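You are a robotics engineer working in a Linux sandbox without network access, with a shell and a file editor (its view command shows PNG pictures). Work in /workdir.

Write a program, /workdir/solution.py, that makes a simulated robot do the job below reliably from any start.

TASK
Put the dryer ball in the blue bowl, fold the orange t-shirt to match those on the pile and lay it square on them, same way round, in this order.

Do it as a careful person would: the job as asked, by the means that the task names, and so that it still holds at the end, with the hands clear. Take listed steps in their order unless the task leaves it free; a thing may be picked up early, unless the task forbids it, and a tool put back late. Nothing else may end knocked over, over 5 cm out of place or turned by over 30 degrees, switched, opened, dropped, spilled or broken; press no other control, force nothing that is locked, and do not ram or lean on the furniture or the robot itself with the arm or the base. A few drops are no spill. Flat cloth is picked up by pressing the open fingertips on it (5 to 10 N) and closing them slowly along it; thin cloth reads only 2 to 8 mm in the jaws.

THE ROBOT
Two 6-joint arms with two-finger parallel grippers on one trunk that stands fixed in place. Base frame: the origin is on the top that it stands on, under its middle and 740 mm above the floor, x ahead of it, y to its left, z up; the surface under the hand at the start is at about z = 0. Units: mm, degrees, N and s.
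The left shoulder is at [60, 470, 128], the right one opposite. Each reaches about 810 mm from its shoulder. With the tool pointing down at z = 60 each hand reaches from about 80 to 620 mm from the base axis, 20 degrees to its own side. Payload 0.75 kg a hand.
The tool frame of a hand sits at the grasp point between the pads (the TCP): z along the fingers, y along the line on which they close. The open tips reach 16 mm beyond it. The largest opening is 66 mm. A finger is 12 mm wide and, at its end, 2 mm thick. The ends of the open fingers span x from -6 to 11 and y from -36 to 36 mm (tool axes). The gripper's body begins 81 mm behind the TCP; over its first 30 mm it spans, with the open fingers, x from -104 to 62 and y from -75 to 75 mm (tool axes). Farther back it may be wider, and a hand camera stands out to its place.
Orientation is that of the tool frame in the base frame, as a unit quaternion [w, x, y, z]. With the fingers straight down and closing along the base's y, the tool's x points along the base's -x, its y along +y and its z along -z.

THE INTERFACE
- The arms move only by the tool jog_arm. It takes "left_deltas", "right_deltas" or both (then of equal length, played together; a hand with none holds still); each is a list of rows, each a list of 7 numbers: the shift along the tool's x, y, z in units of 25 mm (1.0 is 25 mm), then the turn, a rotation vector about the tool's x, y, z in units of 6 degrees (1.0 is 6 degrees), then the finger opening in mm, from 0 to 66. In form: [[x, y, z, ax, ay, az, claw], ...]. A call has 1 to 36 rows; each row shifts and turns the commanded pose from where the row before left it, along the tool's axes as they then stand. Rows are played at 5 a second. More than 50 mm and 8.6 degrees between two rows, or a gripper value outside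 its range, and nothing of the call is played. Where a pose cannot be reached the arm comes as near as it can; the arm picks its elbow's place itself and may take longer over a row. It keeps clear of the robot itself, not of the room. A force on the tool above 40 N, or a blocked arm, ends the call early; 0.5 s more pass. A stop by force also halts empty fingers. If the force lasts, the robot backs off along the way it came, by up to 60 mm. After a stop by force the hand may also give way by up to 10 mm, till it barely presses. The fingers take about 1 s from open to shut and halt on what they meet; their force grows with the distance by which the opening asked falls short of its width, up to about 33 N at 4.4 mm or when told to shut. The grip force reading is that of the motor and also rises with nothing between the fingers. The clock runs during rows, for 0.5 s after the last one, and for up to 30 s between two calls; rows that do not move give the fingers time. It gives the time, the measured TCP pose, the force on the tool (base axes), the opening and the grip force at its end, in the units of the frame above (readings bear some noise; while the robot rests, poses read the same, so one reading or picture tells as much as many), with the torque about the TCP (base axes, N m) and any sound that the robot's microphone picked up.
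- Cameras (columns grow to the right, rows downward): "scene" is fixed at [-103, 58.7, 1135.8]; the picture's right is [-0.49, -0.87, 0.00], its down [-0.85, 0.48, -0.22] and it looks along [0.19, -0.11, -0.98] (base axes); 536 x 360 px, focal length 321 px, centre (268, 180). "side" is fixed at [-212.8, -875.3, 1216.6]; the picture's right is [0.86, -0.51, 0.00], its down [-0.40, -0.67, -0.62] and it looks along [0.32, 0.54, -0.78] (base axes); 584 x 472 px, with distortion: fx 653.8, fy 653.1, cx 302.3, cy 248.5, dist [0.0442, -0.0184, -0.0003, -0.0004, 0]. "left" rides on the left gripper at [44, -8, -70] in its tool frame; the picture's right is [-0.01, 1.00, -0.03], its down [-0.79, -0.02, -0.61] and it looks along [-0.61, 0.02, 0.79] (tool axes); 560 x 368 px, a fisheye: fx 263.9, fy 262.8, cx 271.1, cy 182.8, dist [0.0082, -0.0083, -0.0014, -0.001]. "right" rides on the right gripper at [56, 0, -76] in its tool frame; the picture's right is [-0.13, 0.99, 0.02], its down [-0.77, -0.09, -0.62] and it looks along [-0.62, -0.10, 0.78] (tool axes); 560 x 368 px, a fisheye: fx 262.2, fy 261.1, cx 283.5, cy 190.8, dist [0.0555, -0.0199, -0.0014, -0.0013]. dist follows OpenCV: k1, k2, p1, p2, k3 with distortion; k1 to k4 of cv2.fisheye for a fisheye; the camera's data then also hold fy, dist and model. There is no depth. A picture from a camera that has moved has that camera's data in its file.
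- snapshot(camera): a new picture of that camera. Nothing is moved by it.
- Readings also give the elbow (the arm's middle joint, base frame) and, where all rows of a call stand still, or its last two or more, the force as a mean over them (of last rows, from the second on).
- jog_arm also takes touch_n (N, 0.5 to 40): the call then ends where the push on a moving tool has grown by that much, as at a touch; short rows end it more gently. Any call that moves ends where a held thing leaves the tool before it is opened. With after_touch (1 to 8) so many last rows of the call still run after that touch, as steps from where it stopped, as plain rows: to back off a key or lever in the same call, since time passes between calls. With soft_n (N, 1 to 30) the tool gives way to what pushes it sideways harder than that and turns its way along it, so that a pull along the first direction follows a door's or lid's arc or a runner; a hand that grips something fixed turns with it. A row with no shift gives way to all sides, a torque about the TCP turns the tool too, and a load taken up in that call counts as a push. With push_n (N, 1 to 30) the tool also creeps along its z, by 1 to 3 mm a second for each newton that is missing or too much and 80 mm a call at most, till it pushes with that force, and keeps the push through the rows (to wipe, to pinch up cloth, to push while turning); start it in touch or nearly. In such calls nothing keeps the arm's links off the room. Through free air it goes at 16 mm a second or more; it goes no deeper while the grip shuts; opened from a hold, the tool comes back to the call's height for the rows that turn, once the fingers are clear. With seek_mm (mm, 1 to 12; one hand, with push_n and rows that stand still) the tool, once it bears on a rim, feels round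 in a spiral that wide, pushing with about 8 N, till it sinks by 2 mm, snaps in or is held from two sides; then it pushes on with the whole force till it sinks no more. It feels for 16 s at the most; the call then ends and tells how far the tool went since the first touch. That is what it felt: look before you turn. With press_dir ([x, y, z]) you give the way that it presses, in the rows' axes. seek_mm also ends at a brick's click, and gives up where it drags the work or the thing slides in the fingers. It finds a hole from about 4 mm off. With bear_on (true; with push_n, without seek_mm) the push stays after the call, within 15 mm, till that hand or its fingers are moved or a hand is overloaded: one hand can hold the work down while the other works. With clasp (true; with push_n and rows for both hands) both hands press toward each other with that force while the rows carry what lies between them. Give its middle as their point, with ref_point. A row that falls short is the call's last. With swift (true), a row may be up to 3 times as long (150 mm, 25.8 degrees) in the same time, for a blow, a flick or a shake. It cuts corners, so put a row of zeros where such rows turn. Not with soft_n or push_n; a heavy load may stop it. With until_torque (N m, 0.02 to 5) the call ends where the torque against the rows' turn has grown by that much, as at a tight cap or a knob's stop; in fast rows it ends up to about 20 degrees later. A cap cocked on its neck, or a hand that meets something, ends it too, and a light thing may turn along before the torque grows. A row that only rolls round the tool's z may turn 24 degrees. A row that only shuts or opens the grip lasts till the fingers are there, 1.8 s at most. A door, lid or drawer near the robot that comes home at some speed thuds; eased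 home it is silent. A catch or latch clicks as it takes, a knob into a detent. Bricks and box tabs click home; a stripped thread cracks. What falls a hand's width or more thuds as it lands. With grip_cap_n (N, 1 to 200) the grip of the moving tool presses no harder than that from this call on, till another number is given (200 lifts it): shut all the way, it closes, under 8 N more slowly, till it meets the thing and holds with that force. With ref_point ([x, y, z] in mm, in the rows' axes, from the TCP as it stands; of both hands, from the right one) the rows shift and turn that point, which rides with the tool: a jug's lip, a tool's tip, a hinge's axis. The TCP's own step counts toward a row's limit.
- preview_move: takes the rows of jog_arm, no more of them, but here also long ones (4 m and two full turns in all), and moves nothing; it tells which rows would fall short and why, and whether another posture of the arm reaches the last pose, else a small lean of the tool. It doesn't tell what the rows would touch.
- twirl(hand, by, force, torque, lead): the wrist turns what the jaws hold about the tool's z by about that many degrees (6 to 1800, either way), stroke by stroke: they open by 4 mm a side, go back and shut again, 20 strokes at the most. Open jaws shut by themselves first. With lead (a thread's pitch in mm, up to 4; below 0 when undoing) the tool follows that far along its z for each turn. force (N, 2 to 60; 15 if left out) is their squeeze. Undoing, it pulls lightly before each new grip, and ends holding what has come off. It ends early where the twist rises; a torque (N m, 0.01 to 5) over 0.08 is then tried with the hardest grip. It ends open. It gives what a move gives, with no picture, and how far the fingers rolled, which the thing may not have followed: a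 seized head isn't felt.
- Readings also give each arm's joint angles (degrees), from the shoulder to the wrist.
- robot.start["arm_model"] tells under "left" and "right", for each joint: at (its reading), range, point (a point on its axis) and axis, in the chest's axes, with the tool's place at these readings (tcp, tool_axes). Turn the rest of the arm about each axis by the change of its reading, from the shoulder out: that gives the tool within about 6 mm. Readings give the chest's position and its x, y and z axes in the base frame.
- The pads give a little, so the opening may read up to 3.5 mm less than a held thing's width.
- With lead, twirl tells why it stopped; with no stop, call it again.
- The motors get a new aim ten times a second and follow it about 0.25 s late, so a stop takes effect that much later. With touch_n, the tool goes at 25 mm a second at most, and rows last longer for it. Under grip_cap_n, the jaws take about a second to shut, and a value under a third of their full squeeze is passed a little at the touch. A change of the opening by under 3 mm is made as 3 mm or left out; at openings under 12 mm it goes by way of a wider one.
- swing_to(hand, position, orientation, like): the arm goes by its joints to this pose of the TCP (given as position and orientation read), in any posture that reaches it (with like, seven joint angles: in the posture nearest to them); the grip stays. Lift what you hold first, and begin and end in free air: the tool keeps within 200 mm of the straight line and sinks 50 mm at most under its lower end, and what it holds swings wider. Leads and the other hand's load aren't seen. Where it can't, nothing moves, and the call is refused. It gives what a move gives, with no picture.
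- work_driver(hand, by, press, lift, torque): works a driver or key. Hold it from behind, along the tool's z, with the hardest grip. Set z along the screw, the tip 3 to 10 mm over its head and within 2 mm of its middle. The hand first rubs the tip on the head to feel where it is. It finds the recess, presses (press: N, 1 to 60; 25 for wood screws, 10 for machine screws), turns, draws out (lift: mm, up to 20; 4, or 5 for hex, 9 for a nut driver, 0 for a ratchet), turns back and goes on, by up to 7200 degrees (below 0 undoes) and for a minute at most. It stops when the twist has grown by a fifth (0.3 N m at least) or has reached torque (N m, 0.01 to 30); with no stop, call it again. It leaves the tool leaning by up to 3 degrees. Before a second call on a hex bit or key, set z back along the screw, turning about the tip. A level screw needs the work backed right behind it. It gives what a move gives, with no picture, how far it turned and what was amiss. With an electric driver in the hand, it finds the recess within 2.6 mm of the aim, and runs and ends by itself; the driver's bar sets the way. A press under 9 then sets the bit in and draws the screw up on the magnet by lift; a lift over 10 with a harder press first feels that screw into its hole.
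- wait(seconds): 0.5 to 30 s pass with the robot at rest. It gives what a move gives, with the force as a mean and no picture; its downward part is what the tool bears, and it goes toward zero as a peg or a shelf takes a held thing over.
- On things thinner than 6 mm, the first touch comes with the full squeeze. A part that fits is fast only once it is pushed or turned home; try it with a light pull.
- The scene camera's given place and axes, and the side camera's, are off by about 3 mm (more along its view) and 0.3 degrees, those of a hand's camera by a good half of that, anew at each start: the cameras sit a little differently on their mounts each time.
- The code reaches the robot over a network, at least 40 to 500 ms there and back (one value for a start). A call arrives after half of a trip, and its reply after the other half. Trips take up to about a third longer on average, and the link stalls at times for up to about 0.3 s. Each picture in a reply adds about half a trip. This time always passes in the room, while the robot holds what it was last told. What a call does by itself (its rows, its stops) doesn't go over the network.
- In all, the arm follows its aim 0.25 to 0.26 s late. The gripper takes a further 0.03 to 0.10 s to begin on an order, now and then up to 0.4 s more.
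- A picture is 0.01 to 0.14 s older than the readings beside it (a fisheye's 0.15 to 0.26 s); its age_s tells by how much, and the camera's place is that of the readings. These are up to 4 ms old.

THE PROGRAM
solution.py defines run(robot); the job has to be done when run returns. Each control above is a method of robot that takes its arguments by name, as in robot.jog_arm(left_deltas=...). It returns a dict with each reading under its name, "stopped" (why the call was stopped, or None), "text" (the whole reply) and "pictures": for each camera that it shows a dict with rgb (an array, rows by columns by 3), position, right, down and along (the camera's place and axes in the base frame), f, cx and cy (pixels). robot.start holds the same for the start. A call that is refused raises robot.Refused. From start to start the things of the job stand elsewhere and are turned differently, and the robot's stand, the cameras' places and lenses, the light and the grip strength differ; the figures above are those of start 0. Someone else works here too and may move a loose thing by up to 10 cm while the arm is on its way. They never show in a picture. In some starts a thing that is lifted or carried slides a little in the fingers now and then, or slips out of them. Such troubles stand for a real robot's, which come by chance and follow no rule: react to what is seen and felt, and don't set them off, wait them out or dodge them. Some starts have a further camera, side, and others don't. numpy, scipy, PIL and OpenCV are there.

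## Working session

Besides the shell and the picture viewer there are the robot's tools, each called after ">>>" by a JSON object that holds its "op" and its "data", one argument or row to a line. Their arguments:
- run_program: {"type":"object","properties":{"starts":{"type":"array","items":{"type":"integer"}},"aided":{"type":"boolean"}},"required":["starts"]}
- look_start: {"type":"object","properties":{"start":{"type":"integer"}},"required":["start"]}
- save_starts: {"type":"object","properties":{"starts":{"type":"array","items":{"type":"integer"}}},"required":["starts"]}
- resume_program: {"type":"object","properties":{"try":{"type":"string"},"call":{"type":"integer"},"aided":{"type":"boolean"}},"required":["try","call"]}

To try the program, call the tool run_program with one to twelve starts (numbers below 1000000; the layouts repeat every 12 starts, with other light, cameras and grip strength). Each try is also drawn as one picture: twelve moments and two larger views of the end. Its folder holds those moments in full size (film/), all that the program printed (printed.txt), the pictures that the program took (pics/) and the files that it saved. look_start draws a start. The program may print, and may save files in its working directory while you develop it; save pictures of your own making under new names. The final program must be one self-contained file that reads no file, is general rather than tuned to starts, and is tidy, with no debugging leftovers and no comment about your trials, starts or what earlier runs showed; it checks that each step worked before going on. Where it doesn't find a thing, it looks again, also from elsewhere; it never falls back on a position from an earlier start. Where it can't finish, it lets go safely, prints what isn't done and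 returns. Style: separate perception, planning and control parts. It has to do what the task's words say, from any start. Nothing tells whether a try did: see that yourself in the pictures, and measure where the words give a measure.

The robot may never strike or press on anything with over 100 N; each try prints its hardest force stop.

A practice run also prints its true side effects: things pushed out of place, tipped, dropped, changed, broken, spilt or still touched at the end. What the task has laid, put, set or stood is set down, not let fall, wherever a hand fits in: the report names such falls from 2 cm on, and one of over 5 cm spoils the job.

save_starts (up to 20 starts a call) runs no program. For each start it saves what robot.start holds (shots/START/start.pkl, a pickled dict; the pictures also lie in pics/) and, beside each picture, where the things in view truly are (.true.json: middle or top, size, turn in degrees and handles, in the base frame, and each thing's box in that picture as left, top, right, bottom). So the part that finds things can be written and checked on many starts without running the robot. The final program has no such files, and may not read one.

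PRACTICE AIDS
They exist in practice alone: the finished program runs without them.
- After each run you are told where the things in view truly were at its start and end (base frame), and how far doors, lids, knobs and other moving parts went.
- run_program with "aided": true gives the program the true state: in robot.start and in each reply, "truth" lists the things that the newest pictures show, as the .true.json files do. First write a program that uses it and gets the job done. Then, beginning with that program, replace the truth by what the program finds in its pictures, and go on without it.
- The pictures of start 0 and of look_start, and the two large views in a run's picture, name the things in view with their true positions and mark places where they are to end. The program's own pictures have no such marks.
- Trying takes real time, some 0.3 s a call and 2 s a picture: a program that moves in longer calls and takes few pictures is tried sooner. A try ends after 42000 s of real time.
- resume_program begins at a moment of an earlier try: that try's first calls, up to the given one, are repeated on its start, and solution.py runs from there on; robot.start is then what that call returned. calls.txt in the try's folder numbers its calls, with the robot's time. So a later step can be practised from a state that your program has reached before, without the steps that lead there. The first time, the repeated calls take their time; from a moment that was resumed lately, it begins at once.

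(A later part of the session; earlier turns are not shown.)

```bash
cd /workdir && cat src/3_planning.py
```

```text
# ======================================================================================
# Planning
# ======================================================================================

WIDE_OPEN = 66.0
TRAVEL_HEIGHT = 110.0
SLIDE_RADIUS = 300.0
HEM_LINE = TRUNK_RADIUS + 53

Waypoint = namedtuple("Waypoint", "tip turn opening speed", defaults=(None, None, None, 220.0))
# For each hand, the waypoints on which its fingers close along a surface, and those that follow.
Handling = namedtuple("Handling", "grips paths")

# Half of a spread t-shirt's outline, from the middle of its hem to the middle of its neck.
SHIRT_SHAPE = np.array([(0, 0), (0, 168), (70, 168), (265, 160), (268, 195), (352, 225), (405, 140), (420, 60),
                        (408, 0)], float)
# Outer points of the gripper's body, in tool axes from the fingertips.
GRIPPER_BODY = np.array([(-104, 0, -97), (-50, 0, -97), (0, 75, -97), (0, -75, -97), (62, 0, -97)], float)


def nearest_hand(point):
    return min(HANDS, key=lambda hand: reach(hand, point))


def yaw_closing_along(hand, point, direction, roll=0.0):
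    """Of the two yaws that close the fingers along a bearing, the one nearer to a wrist roll."""
    wanted = reach_bearing(hand, point) + roll
    return wanted + wrapped(direction - 90 - wanted, 180)


def clears_trunk(hand, tip, turn, opening):
    """Whether fingertips, gripper and forearm keep clear of the trunk, which thins upward."""
    fingertips = tip + turn.apply([(0, side * opening / 2, 0) for side in (1, -1)])
    forearm = np.linspace(*Posture(hand, tip, turn).pivots[2:4], 12)
    return all(np.linalg.norm(points[:, :2], axis=1).min() > least for points, least in (
        (fingertips, TRUNK_RADIUS + 20), (tip + turn.apply(GRIPPER_BODY), TRUNK_RADIUS), (forearm, 40)))


def standing_turn(hand, spot, closing, least_lean=0, opening=36.0):
    """A turn with both fingertips on the table, closing as nearly along a bearing as reach allows."""
    def awkwardness(option):
        side, skew, lean = option
        return abs(skew) + 0.7 * lean + 0.03 * abs(wrapped(closing + side - reach_bearing(hand, spot)))

    sides = [side for side in (90, -90) if not least_lean or heading(closing + side)[1] * SIDE[hand] < 0]
    tip = at_height(spot, 0)
    beyond = tip + at_height(12 * heading(reach_bearing(hand, spot)), 0)
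    for side, skew, lean in sorted(product(sides, range(-60, 61, 5), range(least_lean, 43, 2)),
                                   key=awkwardness):
        turn = tool(closing + side + skew, lean, closing + side + skew)
        if Posture(hand, beyond, turn).feasible() and clears_trunk(hand, tip, turn, opening):
            return turn
    raise Setback(f"the {hand} hand cannot stand at {np.round(spot[:2])}")


def share_out(things, places):
    """Give one of two things to each hand, so that the arms do not cross."""
    def effort(hands):
        return sum(reach(hand, place) ** 2 for hand, place in zip(hands, places))
    return dict(zip(min((HANDS, HANDS[::-1]), key=effort), things))


def parked(hand):
    tip = SHOULDER[hand] + [280, 30 * SIDE[hand], 70]
    return Waypoint(tip, tool(reach_bearing(hand, tip)))


def viewpoint(hand, point):
    """A high pose from which the hand's camera looks down on a point, clear of the fingers."""
    yaw = 90 * round((reach_bearing(hand, point) + 120 * SIDE[hand]) / 90)
    turn = tool(yaw, 20, yaw + 180)
    for height in range(470, 290, -20):
        tip = at_height(point + 18 * heading(yaw), height) + turn.apply([-50.0, 0.0, 88.0])
        if Posture(hand, tip, turn).stretch < 580:
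            break
    return Waypoint(tip, turn, WIDE_OPEN)


def route(hand, start, goal, height=TRAVEL_HEIGHT):
    """Up, across and down again; in front of the trunk, and without winding the wrist up."""
    first, last = (at_height(end.tip, max(end.tip[2], height)) for end in (start, goal))
    middle = (first + last) / 2
    if first[1] * last[1] < 0:
        middle[0] = max(middle[0], 170)
    roll = np.mean([wrapped(yaw_of(end.turn) - reach_bearing(hand, end.tip)) for end in (start, goal)])
    return [Waypoint(first, speed=goal.speed),
            Waypoint(middle, tool(reach_bearing(hand, middle) + roll), goal.opening, goal.speed),
            goal._replace(tip=last), goal._replace(speed=min(goal.speed, 170))]


class Room:
    """The free room on the table."""

    def __init__(self, edge, bowl, pile):
        self.edge = edge
        rounds = [bowl, Round(np.zeros(2), TRUNK_RADIUS),
                  *(Round(SHOULDER[hand][:2], ARM_FOOT_RADIUS) for hand in HANDS)]
        self.centres, self.radii = (np.array(part) for part in zip(*rounds))
        self.pile = pile

    def clearance(self, points):
        """The distance to the nearest thing that stands on the table; negative inside it."""
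        rounds = np.linalg.norm(points[..., None, :] - self.centres, axis=-1) - self.radii
        beyond = np.abs(self.pile.frame.to_local(points)) - np.array(self.pile[1:]) / 2 - 8
        pile = np.linalg.norm(np.maximum(beyond, 0), axis=-1) + np.minimum(beyond.max(axis=-1), 0)
        return np.minimum(rounds.min(axis=-1), pile)

    def overhang(self, points):
        return self.edge.to_local(points)[..., 0]

    def handover_spot(self, shirt):
        """A free spot that both hands reach."""
        free = np.minimum.reduce([self.clearance(GRID), -self.overhang(GRID) - 20, GRID[..., 0] - 60,
                                  CELL * ndimage.distance_transform_edt(~shirt.mask)])
        stretch = np.maximum(*(reach(hand, GRID) for hand in HANDS))
        merit = np.minimum(free, 65) - 0.02 * stretch - 0.4 * np.maximum(stretch - 570, 0)
        return GRID[np.unravel_index(np.argmax(merit), merit.shape)]

    def lane(self, x):
        """The free stretch across the table, as its lowest and highest y, at a distance ahead."""
        ys = np.arange(-300.0, 301.0, 4.0)
        points = level_points(x + np.arange(-50, 51, 25), ys, 0)[..., :2]
        free = ys[largest(self.clearance(points).min(axis=0) > 10)]
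        return free[0], free[-1]

    def folding_place(self):
        """Where the spread shirt fits best: a frame from its hem, by the trunk, to its neck."""
        half = np.concatenate([np.linspace(a, b, 5) for a, b in zip(SHIRT_SHAPE[1:], SHIRT_SHAPE[2:])])
        shape = np.concatenate([half, half * [1, -1]])

        def cost(frame):
            crowding = np.sum(np.maximum(24 - self.clearance(frame.to_world(shape)), 0) ** 2)
            return crowding + 1.5 * frame.angle**2 + 0.15 * frame.origin[1] ** 2

        return min((Frame((HEM_LINE, y), angle) for y in range(-80, 81, 4)
                    for angle in range(-10, 11)), key=cost)


def face_grip(spot, turn, opening):
    """Both fingers gather the cloth toward a spot."""
    return [Waypoint(at_height(spot, 0), turn, width) for width in np.linspace(opening, 0, 5)]


def edge_grip(hand, edge, outward, depth, beyond):
    """One finger stays on the cloth, depth inside an edge; the other sweeps the edge up to it."""
    held = edge[:2] - depth * outward
    turn = standing_turn(hand, held + outward * (depth + beyond) / 2, bearing(outward))
    closing = turn.apply([0.0, 1.0, 0.0])[:2]
    span = closing * (depth + beyond) / (closing @ outward)
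    return [Waypoint(at_height(held + width / 2 * unit(span), 0), turn, width)
            for width in np.linspace(min(np.linalg.norm(span), WIDE_OPEN), 0, 5)]


def plough_grip(held, inward, yaw, opening, thickness, steepest):
    """One finger pins several layers down; the other, kept lower, ploughs all of them up to it."""
    grip = []
    for width in np.linspace(opening, 0, 7):
        tilt = min(np.degrees(np.arctan2(thickness, width)), steepest)
        cos, sin = heading(tilt) * width / 2
        grip.append(Waypoint(at_height(held - cos * heading(inward), sin), tool(yaw, tilt, inward), width))
    return grip


def stretching(shirt, room):
    """Hold a heap up by its sleeves, then draw it on to the table toward the robot."""
    cuffs = find_sleeves(shirt.outline)
    centre = np.mean([cuff.origin for cuff in cuffs], axis=0)
    low, high = room.lane(150)
    middle = np.clip((max(low, room.lane(340)[0]) + min(high, room.lane(340)[1])) / 2, -60, 60)
    grips, paths = {}, {}
    for hand, cuff in share_out(cuffs, [cuff.origin for cuff in cuffs]).items():
        spot = cuff.to_world((-28, 0))
        yaw = yaw_closing_along(hand, spot, cuff.angle + 90, -50)
        grips[hand] = face_grip(spot, tool(yaw), 50.0)
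        wide = middle + 215 * SIDE[hand]
        end = np.clip(wide, low + 25, high - 25)
        turn = tool(yaw + np.clip(wrapped(-90 - yaw), -35, 35), 20, -70 * SIDE[hand])
        paths[hand] = [Waypoint(at_height(centre + 1.2 * (spot - centre), 150))]
        paths[hand] += [Waypoint(np.array(tip, float), turn) for tip in (
            (330, wide, 340), (440, wide, 320), (380, wide, 180), (230, (wide + end) / 2, 105),
            (160, end, 65), (150, end, 15))]
    return Handling(grips, paths)


def spreading(shirt, body, room):
    """Lift the shirt by its hem, let it down beyond the table's edge and draw it in over that."""
    frame, place, spots = body.frame, room.folding_place(), []
    near_hem = frame.to_local(shirt.outline.points)[:, 0] < 80
    for side in (1, -1):
        corner = farthest(shirt.outline, side * frame.across - frame.along, near_hem)
        spots.append(corner + 11 * frame.along - 17 * side * frame.across)
    half, brink = np.linalg.norm(spots[0] - spots[1]) / 2, -room.overhang(place.origin)
    grips, paths = {}, {}
    for hand, spot in share_out(spots, spots).items():
        grips[hand] = face_grip(spot, standing_turn(hand, spot, frame.angle, 10), 34.0)
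        inward = place.angle - 90 * SIDE[hand]
        paths[hand] = [Waypoint(at_height(spot + 60 * frame.along, 200))]
        paths[hand] += [Waypoint(place.point(along, half * SIDE[hand], z), tool(inward, 10, inward))
                        for along, z in ((brink - 90, 470), (brink + 30, 455), (brink + 30, 250),
                                         (brink - 40, 95), (90, 55), (22, 30), (14, 10))]
    return Handling(grips, paths)


def arch(start, end, rise, first_turn, last_turn):
    """The path on which an edge of cloth is turned over."""
    spin = (last_turn * first_turn.inv()).as_rotvec()
    path = []
    for angle in range(30, 181, 30):
        cos, sin = heading(angle)
        tip = start + (end - start) * (1 - cos) / 2 + rise * np.linalg.norm(end - start) / 2 * sin * UP
        turn = Rotation.from_rotvec(np.clip((angle - 30) / 130, 0, 1) * spin) * first_turn
        path.append(Waypoint(tip, turn, speed=130))
    return path


def side_fold(shirt, frame, hand, width, room, at=30, tilt=25):
    """Fold a hand's side in: that hand takes the sleeve, the other one the corner of the hem."""
    side, other = SIDE[hand], HANDS[1 - HANDS.index(hand)]
    along, out = (frame.to_local(shirt.outline.points) * [1, side]).T

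    def edge_at(level):
        """How far out the cloth goes there, or else as far as there is room for a finger."""
        outs = np.arange(out[np.abs(along - level) < 8].max(initial=0), -1, -2)
        finger = frame.to_world([(level, side * (value + 8)) for value in outs])
        return outs[(room.clearance(finger) > 16) & (room.overhang(finger) < -16)].max(initial=0)

    cuff = max(range(240, 360, 5), key=lambda level: edge_at(level) - 0.1 * abs(level - 330))
    grips, paths = {}, {}
    for holder, level, depth, beyond, z, tilt in ((other, at, 20, 10, 18, tilt), (hand, cuff, 28, 6, 22, 25)):
        edge = edge_at(level)
        grip = grips[holder] = edge_grip(holder, frame.point(level, side * edge), side * frame.across,
                                         depth, beyond)
        turn = grip[-1].turn
        yaw = yaw_of(turn) + wrapped(frame.angle - yaw_of(turn), 180)
        paths[holder] = arch(frame.point(level, side * (edge - depth), 4),
                             frame.point(level, side * (width + 4 + depth - edge), z),
                             0.85, turn, tool(yaw, tilt, frame.angle + 90 * side))
    return Handling(grips, paths)


def corner_grips(shirt, box, inset, slant, roll, thickness, steepest):
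    """Grips on both corners of the end of a box from which its frame points away."""
    along, across = box.frame.to_local(shirt.outline.points).T
    grips = {}
    for hand in HANDS:
        side = SIDE[hand] * np.sign(box.frame.across[1])
        out = (side * across[np.abs(along + box.length / 2 - inset[0] - 10) < 10]).max() - inset[1]
        end = along[np.abs(side * across - out) < 7].min()
        held = box.frame.to_world((end + inset[0], side * out))
        inward = box.frame.angle - side * slant
        sweep, beside = Frame(held, inward + 180).to_local(shirt.outline.points).T
        opening = min(sweep[np.abs(beside) < 8].max() + 12, WIDE_OPEN)
        yaw = yaw_closing_along(hand, held, inward, roll * SIDE[hand])
        grips[hand] = plough_grip(held, inward, yaw, opening, thickness, steepest)
    return grips


def drawing_in(shirt, strip):
    """Lift the strip's hem so high that its collar comes in from beyond the table's edge."""
    grips = corner_grips(shirt, strip, (22, 18), 30, 120, 7, 25)
    return Handling(grips, {hand: [Waypoint(grip[-1].tip + 205 * UP, speed=130)]
                            for hand, grip in grips.items()})


def half_fold(grips, collar, total, length, rise=0.75):
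    """Lay the held hem over, toward a frame at the collar, leaving a parcel of a given length."""
    paths = {}
    for hand, grip in grips.items():
        across = collar.to_local(grip[-1].tip)[1]
        turn = tool(collar.angle + 100 * SIDE[hand], 35, collar.angle - 150 * SIDE[hand])
        paths[hand] = arch(collar.point(22 - total, across, 4),
                           collar.point(total - 2 * length - 33, across, 28), rise, grip[-1].turn, turn)
    return paths


def stacking(shirt, parcel, pile, inset=(32, 24), slant=40, thickness=11, steepest=35, over=15):
    """Lift the parcel, which lies face down, by its collar end and lay it face up on the pile."""
    grips, paths = corner_grips(shirt, parcel, inset, slant, 0, thickness, steepest), {}
    for hand, grip in grips.items():
        along, across = parcel.frame.to_local(grip[-1].tip)
        hang = parcel.length / 2 - along
        fold = Frame(pile.frame.point(parcel.length / 2, -across), pile.frame.angle)
        high = PILE_TOP + hang + 35
        inward = parcel.frame.angle + 90 * SIDE[hand]
        paths[hand] = [Waypoint(parcel.frame.point(along + 0.2 * hang, across, 0.55 * hang), speed=140)]
        paths[hand] += [Waypoint(parcel.frame.point(along + 0.7 * hang, across, z), tool(inward, 35, inward),
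                                 speed=140) for z in (hang, high)]
        inward = fold.angle - 90 * SIDE[hand]
        paths[hand].append(Waypoint(fold.point(over, 0, high), tool(inward, 35, inward), speed=140))
        tilt = np.interp(reach(hand, fold.point(-hang, 0)), (140, 290), (0, 40))
        for back, up in ((0, 1.1), (0.06, 0.95), (0.35, 0.78), (0.68, 0.5), (0.92, 0.22), (1, 0.1)):
            tip = fold.point(over - back * hang, 0, PILE_TOP + 4 + up * hang)
            twist = back * slant * SIDE[hand]
            paths[hand].append(Waypoint(tip, tool(inward - twist, 35 + back * (tilt - 35), inward + twist),
                                        speed=110 if back else 20))
        paths[hand].append(Waypoint(fold.point(-hang, 0, PILE_TOP + 16), speed=50))
    return Handling(grips, paths)


def slid(pile, angle):
    """The pile after it has gone sideways, by an angle, round a point behind its collar."""
    arm = Frame(pile.frame.point(-SLIDE_RADIUS, 0), pile.frame.angle + angle)
    return pile._replace(frame=Frame(arm.point(SLIDE_RADIUS, 0), arm.angle))


def slide_needed(pile, reaches):
    """The angle by which the pile must slide for the right hand to reach over its far corner."""
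    for angle in range(0, -29, -1):
        frame = slid(pile, angle).frame
        corner = frame.point(pile.length / 2 + 20, 16 - pile.width / 2, PILE_TOP + 220)
        if reaches(corner, tool(frame.angle + 90, 40, frame.angle + 90)):
            return angle
    raise Setback("the pile is too far from the right hand")


def sliding(pile, angle):
    """The path on which two open fingertips slide the pile by its lowest shirt."""
    side = np.sign(angle)

    def behind(share, gap, z, speed):
        frame = slid(pile, share * angle).frame
        ahead = frame.angle + 90 * side
        return Waypoint(frame.point(22, -side * (pile.width / 2 + 9 + gap), z), tool(ahead, 28, ahead),
                        WIDE_OPEN, speed)

    return [behind(0, 42, 45, 220), behind(0, 24, 9, 70),
            *(behind(share, 0, 9, 50) for share in (0, 1 / 3, 2 / 3, 1)), behind(1, 35, 20, 90)]
```

```bash
cd /workdir && cat src/4_control.py src/5_task.py src/x_debug.py
```

```text
# ======================================================================================
# Control
# ======================================================================================

ROWS_PER_SECOND, ROWS_PER_CALL = 5, 36
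SHIFT_UNIT, TURN_UNIT = 25.0, 6.0
LONGEST_SHIFT, LONGEST_TURN = 46.0, 8.3


class Slip(Setback):
    """What the fingers held has left them."""


class Arm:
    """What is known of one arm: its last command, its readings and its calibration."""

    def __init__(self, hand, reply):
        self.hand = hand
        self.calibration = Calibration(hand)
        self.read(reply)
        self.adopt_reading()
        self.opening = min(self.width, WIDE_OPEN)

    def read(self, reply):
        w, x, y, z = reply[self.hand + "_orientation"]
        turn = Rotation.from_quat([x, y, z, w])
        self.reading = np.array(reply[self.hand + "_position"]) + turn.apply(TCP_TO_TIP), turn
        self.force = np.array(reply[self.hand + "_ft_force"], float)
        self.width = float(reply[self.hand + "_grip_width"])

    def adopt_reading(self):
        self.command = self.reading

    @property
    def tip(self):
        return self.calibration.corrected(*self.reading)[0]

    @property
    def goal(self):
        return Waypoint(*self.calibration.corrected(*self.command), self.opening)

    @property
    def lag(self):
        """How far sideways the fingertips have come to rest from their command."""
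        return np.clip((self.reading[0] - self.command[0])[:2], -6, 6)

    @property
    def stiffness(self):
        """Newtons for each mm by which the fingertips are commanded into the table."""
        return float(np.clip(1.2 * (510 / reach(self.hand, self.tip)) ** 2.5, 0.5, 4.0))

    def command_for(self, tip, turn):
        """The pose to command for a true one, leaned as the reach demands; None if out of reach."""
        outward = reach_bearing(self.hand, tip)
        for lean in sorted(range(-40, 100, 2), key=abs):
            command = self.calibration.corrected(tip, swung(lean, outward) * turn, -1)
            if Posture(self.hand, *command).feasible():
                return command
        return None

    def rows_needed(self, command, speed, swift):
        shift = np.linalg.norm(command[0] - self.command[0])
        turn = np.degrees((self.command[1].inv() * command[1]).magnitude())
        fewest = max(shift / LONGEST_SHIFT, turn / LONGEST_TURN) / (2 if swift else 1)
        return int(np.ceil(max(shift * ROWS_PER_SECOND / speed, fewest, 1)))

    def rows_to(self, command, opening, count):
        """Rows that lead evenly to a new command, which then counts as given."""
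        (tip, turn), first_opening = self.command, self.opening
        stride = (command[0] - tip) / count
        spin = (turn.inv() * command[1]).as_rotvec(degrees=True) / count
        step = Rotation.from_rotvec(spin, degrees=True)
        rows = []
        for width in np.linspace(first_opening, opening, count + 1)[1:]:
            shift = turn.inv().apply(stride) + TCP_TO_TIP - step.apply(TCP_TO_TIP)
            rows.append(np.r_[shift / SHIFT_UNIT, spin / TURN_UNIT, width].tolist())
            turn = turn * step
        self.command, self.opening = command, opening
        return rows


class Rig:
    """The robot's two arms and its cameras."""

    def __init__(self, robot):
        self.robot = robot
        self.arms = {hand: Arm(hand, robot.start) for hand in HANDS}

    def picture(self, camera, outline=None, z=CLOTH_LEVEL, spread=2.5):
        """A new picture. A hand camera first calibrates its arm on the shirt's outline, if given."""
        picture = Picture(self.robot.snapshot(camera=camera)["pictures"][camera])
        arm = self.arms.get(camera)
        if arm and outline:
            arm.calibration.observe_outline(*arm.reading, picture.position, shirt_edge_rays(picture),
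                                            outline, z, spread)
        if arm:
            picture.displace(*arm.calibration.error(*arm.reading))
        return picture

    def travel(self, goals, height=TRAVEL_HEIGHT):
        self.move({hand: route(hand, self.arms[hand].goal, goal, height)
                   for hand, goal in goals.items()})

    def park(self):
        goals = {hand: parked(hand) for hand, arm in self.arms.items()
                 if np.linalg.norm(arm.tip - parked(hand).tip) > 30}
        if goals:
            self.travel(goals)

    def move(self, paths, **options):
        """Lead the hands through their waypoints, in step with each other."""
        rows = {hand: [] for hand in paths}
        legs = {hand: self._legs(hand, path) for hand, path in paths.items()}
        for index in range(max(map(len, legs.values()))):
            leg = {hand: own[min(index, len(own) - 1)] for hand, own in legs.items()}
            count = max(self.arms[hand].rows_needed(command, speed, options.get("swift"))
                        for hand, (command, _, speed) in leg.items())
            for hand, (command, opening, _) in leg.items():
                rows[hand] += self.arms[hand].rows_to(command, opening, count)
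        self._play(rows, options)

    def _legs(self, hand, path):
        arm = self.arms[hand]
        last, legs = arm.goal, []
        for waypoint in path:
            last = Waypoint(*(old if new is None else new for old, new in zip(last, waypoint)))
            command = arm.command_for(last.tip, last.turn)
            if command is None:
                raise Setback(f"the {hand} hand cannot reach {np.round(last.tip)}")
            legs.append((command, last.opening, last.speed))
        return legs

    def _play(self, rows, options):
        for first in range(0, max(map(len, rows.values())), ROWS_PER_CALL):
            part = {hand + "_deltas": own[first:first + ROWS_PER_CALL] for hand, own in rows.items()}
            reply = self.robot.jog_arm(**part, **options)
            for arm in self.arms.values():
                arm.read(reply)
            if reply["stopped"] or "out of reach" in reply["text"]:
                for hand in rows:
                    self.arms[hand].adopt_reading()
                reason = reply["stopped"] or "out of reach"
                raise (Slip if "left the tool" in reason else Setback)(f"a move was cut short ({reason})")

    def press(self, spots, force=9.0):
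        """Lower the fingertips to spots on a surface, whose height is roughly known, till they bear."""
        paths = {}
        for hand, spot in spots.items():
            arm = self.arms[hand]
            aim = spot[:2] - arm.lag
            paths[hand] = [Waypoint(at_height(aim, arm.goal.tip[2] - 4), speed=60),
                           Waypoint(at_height(aim, spot[2] + 12), speed=120),
                           Waypoint(at_height(aim, spot[2] - force / arm.stiffness), speed=50)]
        for _ in range(12):
            self.move(paths)
            paths = {}
            for hand in spots:
                arm = self.arms[hand]
                lack = force - arm.force[2]
                if not -7 < lack < 2.5:
                    deeper = lack / arm.stiffness + 1.5 * (lack > 0)
                    paths[hand] = [Waypoint(arm.goal.tip - deeper * UP)]
            if not paths:
                return
        raise Setback("the fingertips did not come to rest on the surface")

    def feel_table(self, hand, spot):
        """Touch the bare table gently, to learn its height for this arm."""
        arm = self.arms[hand]
        self.travel({hand: Waypoint(at_height(spot, 24), tool(reach_bearing(hand, spot)), 20.0)})
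        idle = arm.force[2]
        for z in np.arange(14.0, -40.0, -min(4.0, 8 / arm.stiffness)):
            self.move({hand: [Waypoint(at_height(spot, z), speed=50)]})
            if arm.force[2] > idle + 6:
                arm.calibration.observe_height(*arm.reading, 0.0)
                return
        raise Setback("the table was not felt")

    def pinch(self, grips, level=1.0):
        """Press the open fingertips on the cloth and close them slowly along it."""
        self.press({hand: grip[0].tip + level * UP for hand, grip in grips.items()})
        pressed = {hand: self.arms[hand].goal.tip - grip[0].tip for hand, grip in grips.items()}
        for _ in range(5):
            try:
                return self.move({hand: [step._replace(tip=step.tip + pressed[hand])
                                         for step in grip[1:] + 2 * grip[-1:]
                                         if step.opening <= self.arms[hand].width]
                                  for hand, grip in grips.items()})
            except Slip:
                continue  # A ridge of cloth may pop out while the rest is being gathered.
        raise Setback("the fingers could not be shut on the cloth")

    def let_go(self, hands, opening=24.0):
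        """Open the fingers just enough, so that they do not plough the cloth, and draw them off."""
        goals = {hand: self.arms[hand].goal for hand in hands}
        self.move({hand: [Waypoint(opening=opening)] for hand in hands})
        self.move({hand: [Waypoint(goal.tip + 18 * UP - 25 * goal.turn.apply(UP), speed=90)]
                   for hand, goal in goals.items()})


# ======================================================================================
# The job
# ======================================================================================

LOOKOUTS = [(290, 330), (120, 200), (300, 60), (300, -360), (120, -200), (300, -60)]
BALL_GRIP, FULL_GRIP = 14, 200


class Job:
    """The steps of the job; each one looks first and checks its result."""

    def __init__(self, robot):
        self.rig = Rig(robot)
        self.arms = self.rig.arms
        self.room = None

    # ---- looking ---------------------------------------------------------------------

    def search(self, finder, name, side, colour=None):
        """Find a thing in the scene picture, else from above with the hands.

        They look where its colour was glimpsed, or else all over the table, one side first.
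        """
        self.rig.park()
        picture = self.rig.picture("scene")
        found = finder(picture)
        for lookout in sorted(LOOKOUTS, key=lambda spot: -side * spot[1]):
            if found is not None:
                break
            spot = colour and glimpse(picture, colour, PILE_TOP)
            spot = lookout if spot is None else spot
            hand = nearest_hand(spot)
            self.rig.travel({other: viewpoint(hand, spot) if other == hand else parked(other)
                             for other in HANDS})
            picture = self.rig.picture(hand)
            found = finder(picture)
        self.rig.park()
        if found is None:
            raise Setback(f"{name} was not found")
        log("found", name, found)
        return found

    def locate_pile(self):
        return self.search(find_pile, "the pile", 1, teal)

    def locate_bowl(self):
        return self.search(find_bowl, "the blue bowl", -1, deep_blue)

    def look_at_shirt(self, z=CLOTH_LEVEL):
        """The shirt in the scene picture, filled in by the hand cameras where it is hidden."""
        self.rig.park()
        pictures = [self.rig.picture("scene")]
        shirt = Shirt(pictures, z)
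        for lookout in LOOKOUTS:
            if shirt.area > 8000 and (len(shirt.cut_off) < 40 or len(pictures) > 2):
                return shirt
            spot = np.median(shirt.cut_off, axis=0) if len(shirt.cut_off) >= 40 else lookout
            hand = nearest_hand(spot)
            self.rig.travel({hand: viewpoint(hand, np.clip(spot, (170, -400), (330, 400)))})
            pictures.append(self.rig.picture(hand, shirt.outline, z, spread=5.0))
            self.rig.park()
            shirt = Shirt(pictures, z)
        raise Setback("the orange t-shirt was not found")

    def survey(self):
        pile = self.locate_pile()
        bowl = self.locate_bowl()
        self.room = Room(self.search(find_front_edge, "the table's edge", -1), bowl, pile)

    # ---- the ball --------------------------------------------------------------------

    def put_ball_in_bowl(self):
        bowl = self.locate_bowl()
        ball = self.search(find_ball, "the dryer ball", 1)
        hand = nearest_hand(bowl.centre)
        if reach(hand, ball.centre) > 540 and nearest_hand(ball.centre) != hand:
            other = nearest_hand(ball.centre)
            spot = self.room.handover_spot(self.look_at_shirt())
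            self.pick_ball(other, ball)
            self.carry_ball(other, spot)
            self.set_ball_down(other, spot, 0.0)
            ball = self.search(lambda picture: find_ball(picture, spot), "the dryer ball", 1)
        self.pick_ball(hand, ball)
        self.carry_ball(hand, bowl.centre)
        self.set_ball_down(hand, bowl.centre, 3.0)

    def pick_ball(self, hand, ball):
        arm = self.arms[hand]
        for _ in range(4):
            yaw = reach_bearing(hand, ball.centre)
            turn = tool(yaw, -np.clip((200 - reach(hand, ball.centre)) / 4, 0, 20), yaw)
            if not clears_trunk(hand, at_height(ball.centre, 0), turn, WIDE_OPEN):
                turn = standing_turn(hand, ball.centre, yaw + 90, opening=WIDE_OPEN)
            self.rig.travel({hand: Waypoint(at_height(ball.centre, 72), turn, WIDE_OPEN)}, 95)
            ball = find_ball(self.rig.picture(hand), ball.centre)
            if ball is None:
                raise Setback("the dryer ball is no longer where it was")
            if np.linalg.norm(ball.centre - arm.tip[:2]) < 20:
                break
        spot = ball.centre - arm.lag
        self.rig.move({hand: [Waypoint(at_height(spot, 62), speed=50),
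                              Waypoint(at_height(spot, ball.radius - 16), speed=70)]})
        self.rig.move({hand: [Waypoint(opening=0.0)] * 2}, grip_cap_n=BALL_GRIP)
        if arm.width < 40:
            raise Setback("the fingers missed the dryer ball")

    def carry_ball(self, hand, spot):
        goal = Waypoint(at_height(spot, 70), tool(reach_bearing(hand, spot)), speed=130)
        self.rig.travel({hand: goal}, 100)
        if self.arms[hand].width < 35:
            raise Setback("the dryer ball slipped out")

    def set_ball_down(self, hand, spot, level):
        self.rig.press({hand: at_height(spot, level + 12)}, force=8.0)
        self.rig.move({hand: [Waypoint(opening=WIDE_OPEN)] * 2}, grip_cap_n=FULL_GRIP)
        self.rig.move({hand: [Waypoint(self.arms[hand].goal.tip + 60 * UP, speed=80)]})

    # ---- the shirt -------------------------------------------------------------------

    def take(self, shirt, grips, z=CLOTH_LEVEL, spread=2.5, level=1.0):
        self.rig.travel({hand: grip[0]._replace(tip=grip[0].tip + (z + 36) * UP)
                         for hand, grip in grips.items()})
        for hand in grips:
            self.rig.picture(hand, shirt.outline, z, spread)
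        self.rig.pinch(grips, level)

    def lay(self, paths):
        self.rig.move(paths)
        self.rig.picture("side")
        self.rig.let_go(paths)

    def handle(self, shirt, handling, *sight):
        self.take(shirt, handling.grips, *sight)
        self.lay(handling.paths)

    def slide_pile(self, pile, angle):
        first, *rest = sliding(pile, angle)
        self.rig.travel({"left": first}, 130)
        self.rig.move({"left": rest})
        self.rig.travel({"left": parked("left")}, 140)
# ---------------- development only
import os,time,pickle,builtins,traceback
np.set_printoptions(suppress=True,precision=1,linewidth=200)
def log(*a):
    with open('log.txt','a') as f: builtins.print(*a,file=f)
START=int(os.getcwd().split('start')[-1].split('_')[0]) if 'start' in os.getcwd() else 0
class Spy:
    def __init__(s,robot):
        s.r=robot; s.start=robot.start; s.Refused=robot.Refused; s.n=0; s.t0=time.time(); s.rig=None; s.truth=[]; s.ball=(0,0,0)
    def __getattr__(s,name):
        def call(**k):
            r=getattr(s.r,name)(**k); s.n+=1
            if name=='snapshot':
                s.truth=r.get('truth',[])
                for t in s.truth:
                    if t['name'].startswith('orange') and k['camera']=='scene': log('   truth',s.n,np.int_(t['own_corners']).tolist(),'neck',t['neck'],'open',t['lies_open'],'top',t['top_z'],'box',np.int_(t['corners'])[:,:2].tolist())
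                    if t['name']=='dryer ball' and np.linalg.norm(np.subtract(t['centre'],s.ball))>1: s.ball=t['centre']; log('   true ball',t['centre'])
            elif 'time_s' in r and s.rig:
                who='/'.join([f.name for f in traceback.extract_stack()[:-1] if f.name not in('move','_play','travel')][-2:])
                out=[]
                for h,a in s.rig.arms.items():
                    if h+'_deltas' in k or name!='jog_arm':
                        a.read(r); lean=np.degrees(np.arccos(-a.reading[1].as_matrix()[2,2]))
                        out.append(f"{h[0]}{np.int_(a.tip.round())} e{np.int_((a.reading[0]-a.command[0]).round())} F{np.int_(a.force.round())} w{a.width} L{lean:.0f}")
                log(' '.join(f"[{s.n} {r['time_s']:.0f}s/{time.time()-s.t0:.0f}] {who} {' | '.join(out)}".split()))
                extra=[l for l in r['text'].split('\n') if l and not l.startswith(('time_s','left_','right_','chest','left joints','right joints','stops so'))]
                if extra: log('   !!',extra)
            if s.rig:
                os.makedirs('st',exist_ok=True)
                pickle.dump({h:(a.command,a.opening,a.calibration.offsets,a.calibration.information,a.reading) for h,a in s.rig.arms.items()},open(f'st/{s.n}.pkl','wb'))
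            return r
        return call
def resume(robot,tr,n):
    spy=Spy(robot); spy.n=n
    if 'left_position' not in spy.start: spy.start=spy.wait(seconds=0.5)
    rig=Rig(spy); spy.rig=rig
    for h,v in pickle.load(open(f'/workdir/runs/{tr}/st/{n}.pkl','rb')).items():
        a=rig.arms[h]; a.command,a.opening,a.calibration.offsets,a.calibration.information=v[:4]
    job=Job(spy); job.rig=rig; job.arms=rig.arms; return job
RUN=int(os.path.basename(os.getcwd())[:3]) if os.path.basename(os.getcwd())[:3].isdigit() else 0

Frame.__repr__=lambda f:f'F({f.origin},{f.angle:.1f})'
def spied(robot):
    spy=Spy(robot); job=Job(spy); spy.rig=job.rig; return job
```

```bash
cd /workdir && cat src/2_perception.py
```

```text
# ======================================================================================
# Perception
# ======================================================================================

CELL = 2.0
GRID_ORIGIN = np.array([-240.0, -620.0])
GRID = GRID_ORIGIN + CELL * np.moveaxis(np.indices((430, 620)), 0, -1)
CLOTH_LEVEL, BOWL_RIM, PILE_TOP = 4.0, 40.0, 60.0

Outline = namedtuple("Outline", "points normals")
Round = namedtuple("Round", "centre radius")
Box = namedtuple("Box", "frame length width")
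Body = namedtuple("Body", "frame width match")


def sampled(image, pixels):
    pixels = pixels.astype(np.float32)
    return cv2.remap(image, pixels[..., 0], pixels[..., 1], cv2.INTER_LINEAR)


def level_points(xs, ys, z):
    x, y = np.meshgrid(xs, ys, indexing="ij")
    return np.dstack([x, y, np.full(x.shape, z)]).astype(float)


def balanced(picture):
    """The image relative to the table's colour: that of the pale, grey spots between the arms."""
    pixels = picture.project(level_points(range(-150, 440, 10), range(-520, 520, 10), 0))
    colours = sampled(picture.rgb, pixels)[picture.shows(pixels)]
    colours = colours[np.ptp(colours, axis=1) < 0.3 * colours.max(axis=1)]
    if len(colours) < 10:
        return picture.rgb / 190
    light = colours.sum(axis=1)
    return picture.rgb / np.median(colours[light > 0.7 * np.percentile(light, 97)], axis=0)


def from_above(picture, z):
    """The picture redrawn on the grid for things at height z, and the cells that it shows."""
    pixels = picture.project(np.dstack([GRID, np.full(GRID.shape[:2], z)]))
    return sampled(balanced(picture), pixels), picture.shows(pixels)


def pale(colours, least):
    return (colours.min(axis=-1) > least) & (np.ptp(colours, axis=-1) < 0.22 * colours.max(axis=-1))


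def deep_blue(colours):
    red, green, blue = np.moveaxis(colours, -1, 0)
    return (blue > 1.35 * red + 0.05) & (blue > 1.2 * green) & (blue > 0.35)


def teal(colours):
    red, green, blue = np.moveaxis(colours, -1, 0)
    return (green > 1.3 * red + 0.05) & (blue > 1.2 * red) & (blue < 1.3 * green)


def orange(colours):
    """Where the colours are at least half way from the table's to the shirt's."""
    red, green, blue = np.moveaxis(colours, -1, 0)
    warmth = (red - blue) / (red + 0.05)
    core = (warmth > 0.33) & (red > 1.1 * green) & (red > 0.6)
    level = np.median(warmth[core]) if core.sum() > 50 else 0.6
    return (warmth > 0.5 * level) & (red > green) & (red > 0.25)


def largest(mask):
    labels, count = ndimage.label(mask)
    return labels == 1 + np.argmax(np.bincount(labels.ravel())[1:]) if count else mask


def border(mask, smoothing=1.5):
    """The outer border of a mask's largest part as (row, column), with its outward normals."""
    contours, _ = cv2.findContours(mask.astype(np.uint8), cv2.RETR_EXTERNAL, cv2.CHAIN_APPROX_NONE)
    cells = max(contours, key=cv2.contourArea)[:, 0, ::-1].astype(float)
    tangents = ndimage.gaussian_filter1d(cells, 2.5 * smoothing, axis=0, order=1, mode="wrap")
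    normals = tangents[:, ::-1] * [1, -1]
    normals /= np.maximum(np.linalg.norm(normals, axis=1, keepdims=True), 1e-9)
    cells = ndimage.gaussian_filter1d(cells, smoothing, axis=0, mode="wrap")
    return Outline(cells + 0.5 * normals, normals)


def outline_of(mask):
    cells, normals = border(mask)
    return Outline(GRID_ORIGIN + CELL * cells, normals)


def area(mask):
    return mask.sum() * CELL**2


def whole_patch(mask, seen, least_area):
    """The largest patch of a mask with its holes filled, unless it is small or partly unseen."""
    patch = ndimage.binary_fill_holes(largest(ndimage.binary_opening(mask & seen, iterations=2)))
    cut_off = (ndimage.binary_dilation(patch, iterations=2) & ~seen).any()
    return None if cut_off or area(patch) < least_area else patch


def box_around(mask, toward):
    """The rectangle that a mask's straight edges follow, its length roughly toward a bearing."""
    points, normals = outline_of(mask)
    facing = np.degrees(np.arctan2(normals[:, 1], normals[:, 0]))
    angle = cv2.minAreaRect(points.astype(np.float32))[2]
    for _ in range(3):
        misses = wrapped(facing - angle, 90)
        angle += np.average(misses, weights=np.exp(-(misses / 14) ** 2))
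    frame = Frame((0, 0), toward + wrapped(angle - toward, 90))
    low, high = np.percentile(frame.to_local(points), [2, 98], axis=0)
    return Box(Frame(frame.to_world((low + high) / 2), frame.angle), *(high - low))


def ball_rims(picture, image, centres, radius, step):
    """The image's values, every step degrees, round the outlines of balls at these centres."""
    sight = centres - picture.position
    first = np.cross(sight, [0.0, 1.0, 0.0])
    first, second = (v / np.linalg.norm(v, axis=1, keepdims=True)
                     for v in (first, np.cross(sight, first)))
    cos, sin = heading(np.arange(0, 360, step))[..., None]
    spokes = cos * first[:, None] + sin * second[:, None]
    return sampled(image, picture.project(centres[:, None] + radius * spokes))


def roundness(picture, colours, centres, radius, band, step):
    """The share of each ball's outline that shows as an edge between pale colours."""
    inner, rim, outer, beyond = (ball_rims(picture, colours, centres, radius + offset, step)
                                 for offset in (-band, 0, band, 13))
    across = np.sum((inner - outer) ** 2, axis=2)
    along = np.sum((np.roll(rim, 1, axis=1) - np.roll(rim, -1, axis=1)) ** 2, axis=2)
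    along *= (2.5 * band / (radius * np.radians(step))) ** 2
    edges = (across - along) / (across + along + 0.025**2)
    return np.mean(edges * (pale(inner, 0.45) & pale(outer, 0.35) & pale(beyond, 0.4)), axis=1)


def fit_ball(picture, colours, rough):
    band = max(2.0, 1.3 * np.linalg.norm(rough - picture.position) / picture.focal[0])
    near, fits = np.arange(-8, 8.1, 1.0), []
    for radius in np.arange(23.0, 31.0):
        centres = level_points(rough[0] + near, rough[1] + near, radius).reshape(-1, 3)
        scores = roundness(picture, colours, centres, radius, band, 7.5)
        fits.append((scores.max(), Round(centres[np.argmax(scores), :2], radius)))
    return max(fits, key=lambda fit: fit[0])


def find_ball(picture, expected=None):
    """The ball on the open table. Where it is expected, a fainter outline will do."""
    colours = cv2.GaussianBlur(balanced(picture), (0, 0), 1.0)
    centres = level_points(range(-160, 480, 5), range(-560, 560, 5), 26).reshape(-1, 3)
    centres = centres[(np.abs(centres[:, 1]) < 380) | (centres[:, 0] > 160)]
    centres = centres[np.linalg.norm(centres[:, :2], axis=1) > TRUNK_RADIUS + 20]
    plain = pale(colours, 0.7).astype(np.float32)
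    centres = centres[ball_rims(picture, plain, centres, 10, 45).mean(axis=1) > 0.8]
    if not len(centres):
        return None
    centres, fits = centres[np.argsort(-roundness(picture, colours, centres, 26, 3.5, 15))], []
    while len(centres) and len(fits) < 7:
        fits.append(fit_ball(picture, colours, centres[0]))
        centres = centres[np.linalg.norm(centres - centres[0], axis=1) > 11]
    score, ball = max(fits, key=lambda fit: fit[0])
    log("   ball", round(float(score), 2), ball.centre); find_ball.fits = fits
    likely = expected is not None and np.linalg.norm(ball.centre - expected) < 35
    return ball if score > (0.22 if likely else 0.42) else None


def glimpse(picture, colour, z):
    """The middle of the largest patch of a colour, even if the picture shows only part of it."""
    colours, seen = from_above(picture, z)
    patch = largest(ndimage.binary_opening(colour(colours) & seen, iterations=2))
    return GRID[patch].mean(axis=0) if area(patch) > 1500 else None


def find_bowl(picture):
    colours, seen = from_above(picture, BOWL_RIM)
    patch = whole_patch(deep_blue(colours), seen, 4000)
    if patch is None:
        return None
    centre, radius = cv2.minEnclosingCircle(outline_of(patch).points.astype(np.float32))
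    hull = cv2.contourArea(cv2.convexHull(GRID[patch].astype(np.float32)))
    return Round(np.array(centre), radius) if hull > 0.75 * np.pi * radius**2 else None


def holds_ball(picture, bowl):
    colours, _ = from_above(picture, BOWL_RIM)
    inside = np.linalg.norm(GRID - bowl.centre, axis=-1) < bowl.radius - 6
    return area(ndimage.binary_opening(pale(colours, 0.7) & inside, iterations=3)) > 800


def find_pile(picture):
    """The pile's top shirt, with its frame pointing from the collar to the fold."""
    colours, seen = from_above(picture, PILE_TOP)
    stack = whole_patch(teal(colours), seen, 30000)
    if stack is None:
        return None
    light = colours[..., 1]
    top = whole_patch(stack & (light > 0.75 * np.median(light[stack])), seen, 28000)
    if top is None or area(top & pale(colours, 0.7)) < 500:
        return None
    toward_print = GRID[top & pale(colours, 0.7)].mean(axis=0) - GRID[top].mean(axis=0)
    pile = box_around(top, bearing(toward_print))
    return pile if area(top) > 0.87 * pile.length * pile.width else None


def find_front_edge(picture):
    """A frame on the table's front edge, pointing outward."""
    colours = balanced(picture)
    distances, angles = np.arange(380, 600, 2), np.arange(-10, 10.1, 0.5)
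    votes = np.zeros((len(angles), len(distances)))
    for row, angle in zip(votes, angles):
        points = level_points(distances, range(-500, 500, 8), 0)
        points[..., :2] = Frame((0, 0), angle).to_world(points[..., :2])
        pixels = picture.project(points)
        strip, seen = sampled(colours, pixels), picture.shows(pixels)
        step = np.abs(strip[6:] - strip[:-6]).max(axis=2)
        valid = seen[6:] & seen[:-6] & pale(strip[:-6], 0.7)
        row[3:-3] = (np.tanh(step / 0.1) * valid).sum(axis=1) / (valid.sum(axis=1) + 30)
    votes = ndimage.gaussian_filter(votes, 1.0)
    angle, distance = np.unravel_index(np.argmax(votes), votes.shape)
    edge = Frame(distances[distance] * heading(angles[angle]), angles[angle])
    log("   edge", round(votes.max(), 2))
    return edge if votes.max() > 0.35 else None


class Shirt:
    """The orange shirt from above. Later pictures fill in what the earlier ones do not show."""

    def __init__(self, pictures, z=CLOTH_LEVEL):
        cloth, white, known = np.zeros((3, *GRID.shape[:2]), bool)
        near = (np.abs(GRID[..., 1]) < 590) & (GRID[..., 0] > -150)
        for picture in pictures:
            colours, seen = from_above(picture, z)
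            fresh = seen & (colours.max(axis=2) > 0.45) & ~ndimage.binary_erosion(known, iterations=2)
            cloth |= fresh & orange(colours * near[..., None])
            white |= fresh & pale(colours, 0.85)
            known |= fresh
        cloth = largest(ndimage.binary_opening(cloth))
        self.mask = ndimage.binary_fill_holes(cloth)
        self.area = area(self.mask)
        self.printed = self.mask & white
        self.outline = outline_of(self.mask) if self.mask.any() else None
        unknown = ndimage.binary_opening(~known & ~self.mask, iterations=8)
        self.cut_off = GRID[self.mask & ndimage.binary_dilation(unknown, iterations=3)]


def shirt_edge_rays(picture):
    """Rays of a hand camera to where the shirt borders on the bare table."""
    colours = cv2.GaussianBlur(balanced(picture), (0, 0), 1.0)
    cloth = ndimage.binary_opening(orange(colours), iterations=2)
    table = pale(colours, 0.55) & ~cloth
    edge = cloth & ~ndimage.binary_erosion(cloth, border_value=1)
    edge &= ndimage.binary_dilation(ndimage.binary_erosion(table, iterations=2), iterations=5)
    pixels = np.argwhere(edge)[::3, ::-1]
    return picture.rays(pixels) if len(pixels) else np.zeros((0, 3))


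def fit_body(outline, widths=(265, 345), length=200):
    """The hem and the two sides next to it: a frame at the hem's middle, toward the neck."""
    steps = np.linalg.norm(outline.points - np.roll(outline.points, 1, axis=0), axis=1)
    best = None
    for angle in np.arange(0.0, 360.0, 1.0):
        frame = Frame((0, 0), angle)
        along, across = frame.to_local(outline.points).T
        facing = frame.turned_in(outline.normals)
        hem = (facing[:, 0] < -0.85) & (along < along.min() + 40)
        if hem.sum() < 20:
            continue
        start = np.median(along[hem])
        beside = along < start + length
        sides = [beside & (sign * facing[:, 1] > 0.85) for sign in (1, -1)]
        if min(side.sum() for side in sides) < 15:
            continue
        left, right = (np.median(across[side]) for side in sides)
        if not widths[0] < left - right < widths[1]:
            continue
        stray = beside & ((across > left + 20) | (across < right - 20))
        misses = np.select([hem, *sides], [along - start, across - left, across - right], 1e3)
        matched = steps @ np.where(stray, -1.0, 1 / (1 + (misses / 10) ** 2))
        match = matched / (left - right + 2 * length)
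        if best is None or match > best.match:
            best = Body(Frame(frame.point(start, (left + right) / 2), angle), left - right, match)
    return best


def find_sleeves(outline):
    """Frames at the two cuffs of a heap, pointing out of the sleeves.

    A dropped shirt fans out between two straight flanks, and each of them ends in a sleeve.
    """
    def flank_length(angle):
        out = outline.points @ heading(angle)
        return np.sum((out > out.max() - 12) & (outline.normals @ heading(angle) > 0.9))

    lengths = {angle: flank_length(angle) for angle in range(0, 360, 4)}
    flanks = max(((angle, (angle + spread) % 360) for angle in lengths for spread in range(96, 144, 4)),
                 key=lambda pair: lengths[pair[0]] * lengths[pair[1]])
    cuffs = []
    for angle, sign in zip(flanks, (1, -1)):
        frame = Frame((0, 0), angle - 90 * sign)
        along, out = (frame.to_local(outline.points) * [1, sign]).T
        end = along[out > out.max() - 32].max()
        cuffs.append(Frame(frame.point(end, sign * (out.max() - 23)), frame.angle))
    return cuffs


def farthest(outline, direction, among=None):
    """The outline's farthest point in a direction."""
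    points = outline.points if among is None else outline.points[among]
    return points[np.argmax(points @ direction)]


class Calibration:
    """Running estimate of how an arm's true place differs from its readings."""

    def __init__(self, hand):
        self.hand = hand
        self.offsets = np.zeros(9)
        spread = np.r_[np.radians([0.6, 0.5, 0.7, 2.0, 2.0, 2.0]), 7.0, 7.0, 7.0]
        self.information = np.diag(spread**-2.0)

    def error(self, tip, turn):
        """The turn about the origin and the shift that lead from a reading to the true pose."""
        return (Posture(self.hand, tip, turn).twists() @ self.offsets).reshape(2, 3)

    def corrected(self, tip, turn, sign=1):
        """The true pose for a pose as read; with sign -1, the reading for a true pose."""
        spin, shift = sign * self.error(tip, turn)
        return tip + shift + np.cross(spin, tip), Rotation.from_rotvec(spin) * turn

    def observe_height(self, tip, turn, z, spread=1.5):
        """Take in that the fingertips, read at this pose, are truly at height z."""
        slope = np.r_[np.cross(tip, UP), UP] @ Posture(self.hand, tip, turn).twists()
        self.information += np.outer(slope, slope) / spread**2
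        miss = z - tip[2] - slope @ self.offsets
        self.offsets += np.linalg.solve(self.information, slope * miss / spread**2)

    def observe_outline(self, tip, turn, eye, rays, outline, z=CLOTH_LEVEL, spread=2.5):
        """Take in that rays of the hand camera, as read, truly end on a known outline."""
        twists = Posture(self.hand, tip, turn).twists()
        tree = cKDTree(outline.points)
        rays = rays[rays[:, 2] < -0.45]
        if len(rays) < 20:
            return
        offsets = self.offsets
        for tolerance in (25, 18, 12, 8, 6, 5, 5):
            spin, shift = np.split(twists @ offsets, 2)
            origin, turned = eye + shift + np.cross(spin, eye), Rotation.from_rotvec(spin).apply(rays)
            ranges = (z - origin[2]) / turned[:, 2]
            points = origin + turned * ranges[:, None]
            gaps, nearest = tree.query(points[:, :2])
            normals = outline.normals[nearest]
            misses = np.sum((points[:, :2] - outline.points[nearest]) * normals, axis=1)
            slant = -np.sum(normals * turned[:, :2], axis=1) / turned[:, 2]
            pull = np.column_stack([normals, slant])
            slopes = np.hstack([np.cross(points, pull), pull]) @ twists
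            # Points within a few cm of each other share their error, so they count as one.
            crowd = cKDTree(points).query_ball_point(points, 25.0, return_length=True)
            weights = 1 / (crowd * spread**2 * (1 + 4 * slant**2) * (1 + (gaps / tolerance) ** 2) ** 2)
            gained = slopes.T @ (weights[:, None] * slopes)
            offsets = offsets - np.linalg.solve(
                self.information + gained,
                slopes.T @ (weights * misses) + self.information @ (offsets - self.offsets))
        log("   cal", self.hand, round(np.median(gaps), 1), np.degrees(offsets[:6]), offsets[6:])
        if np.median(gaps) < 5:
            self.offsets, self.information = offsets, self.information + gained
```

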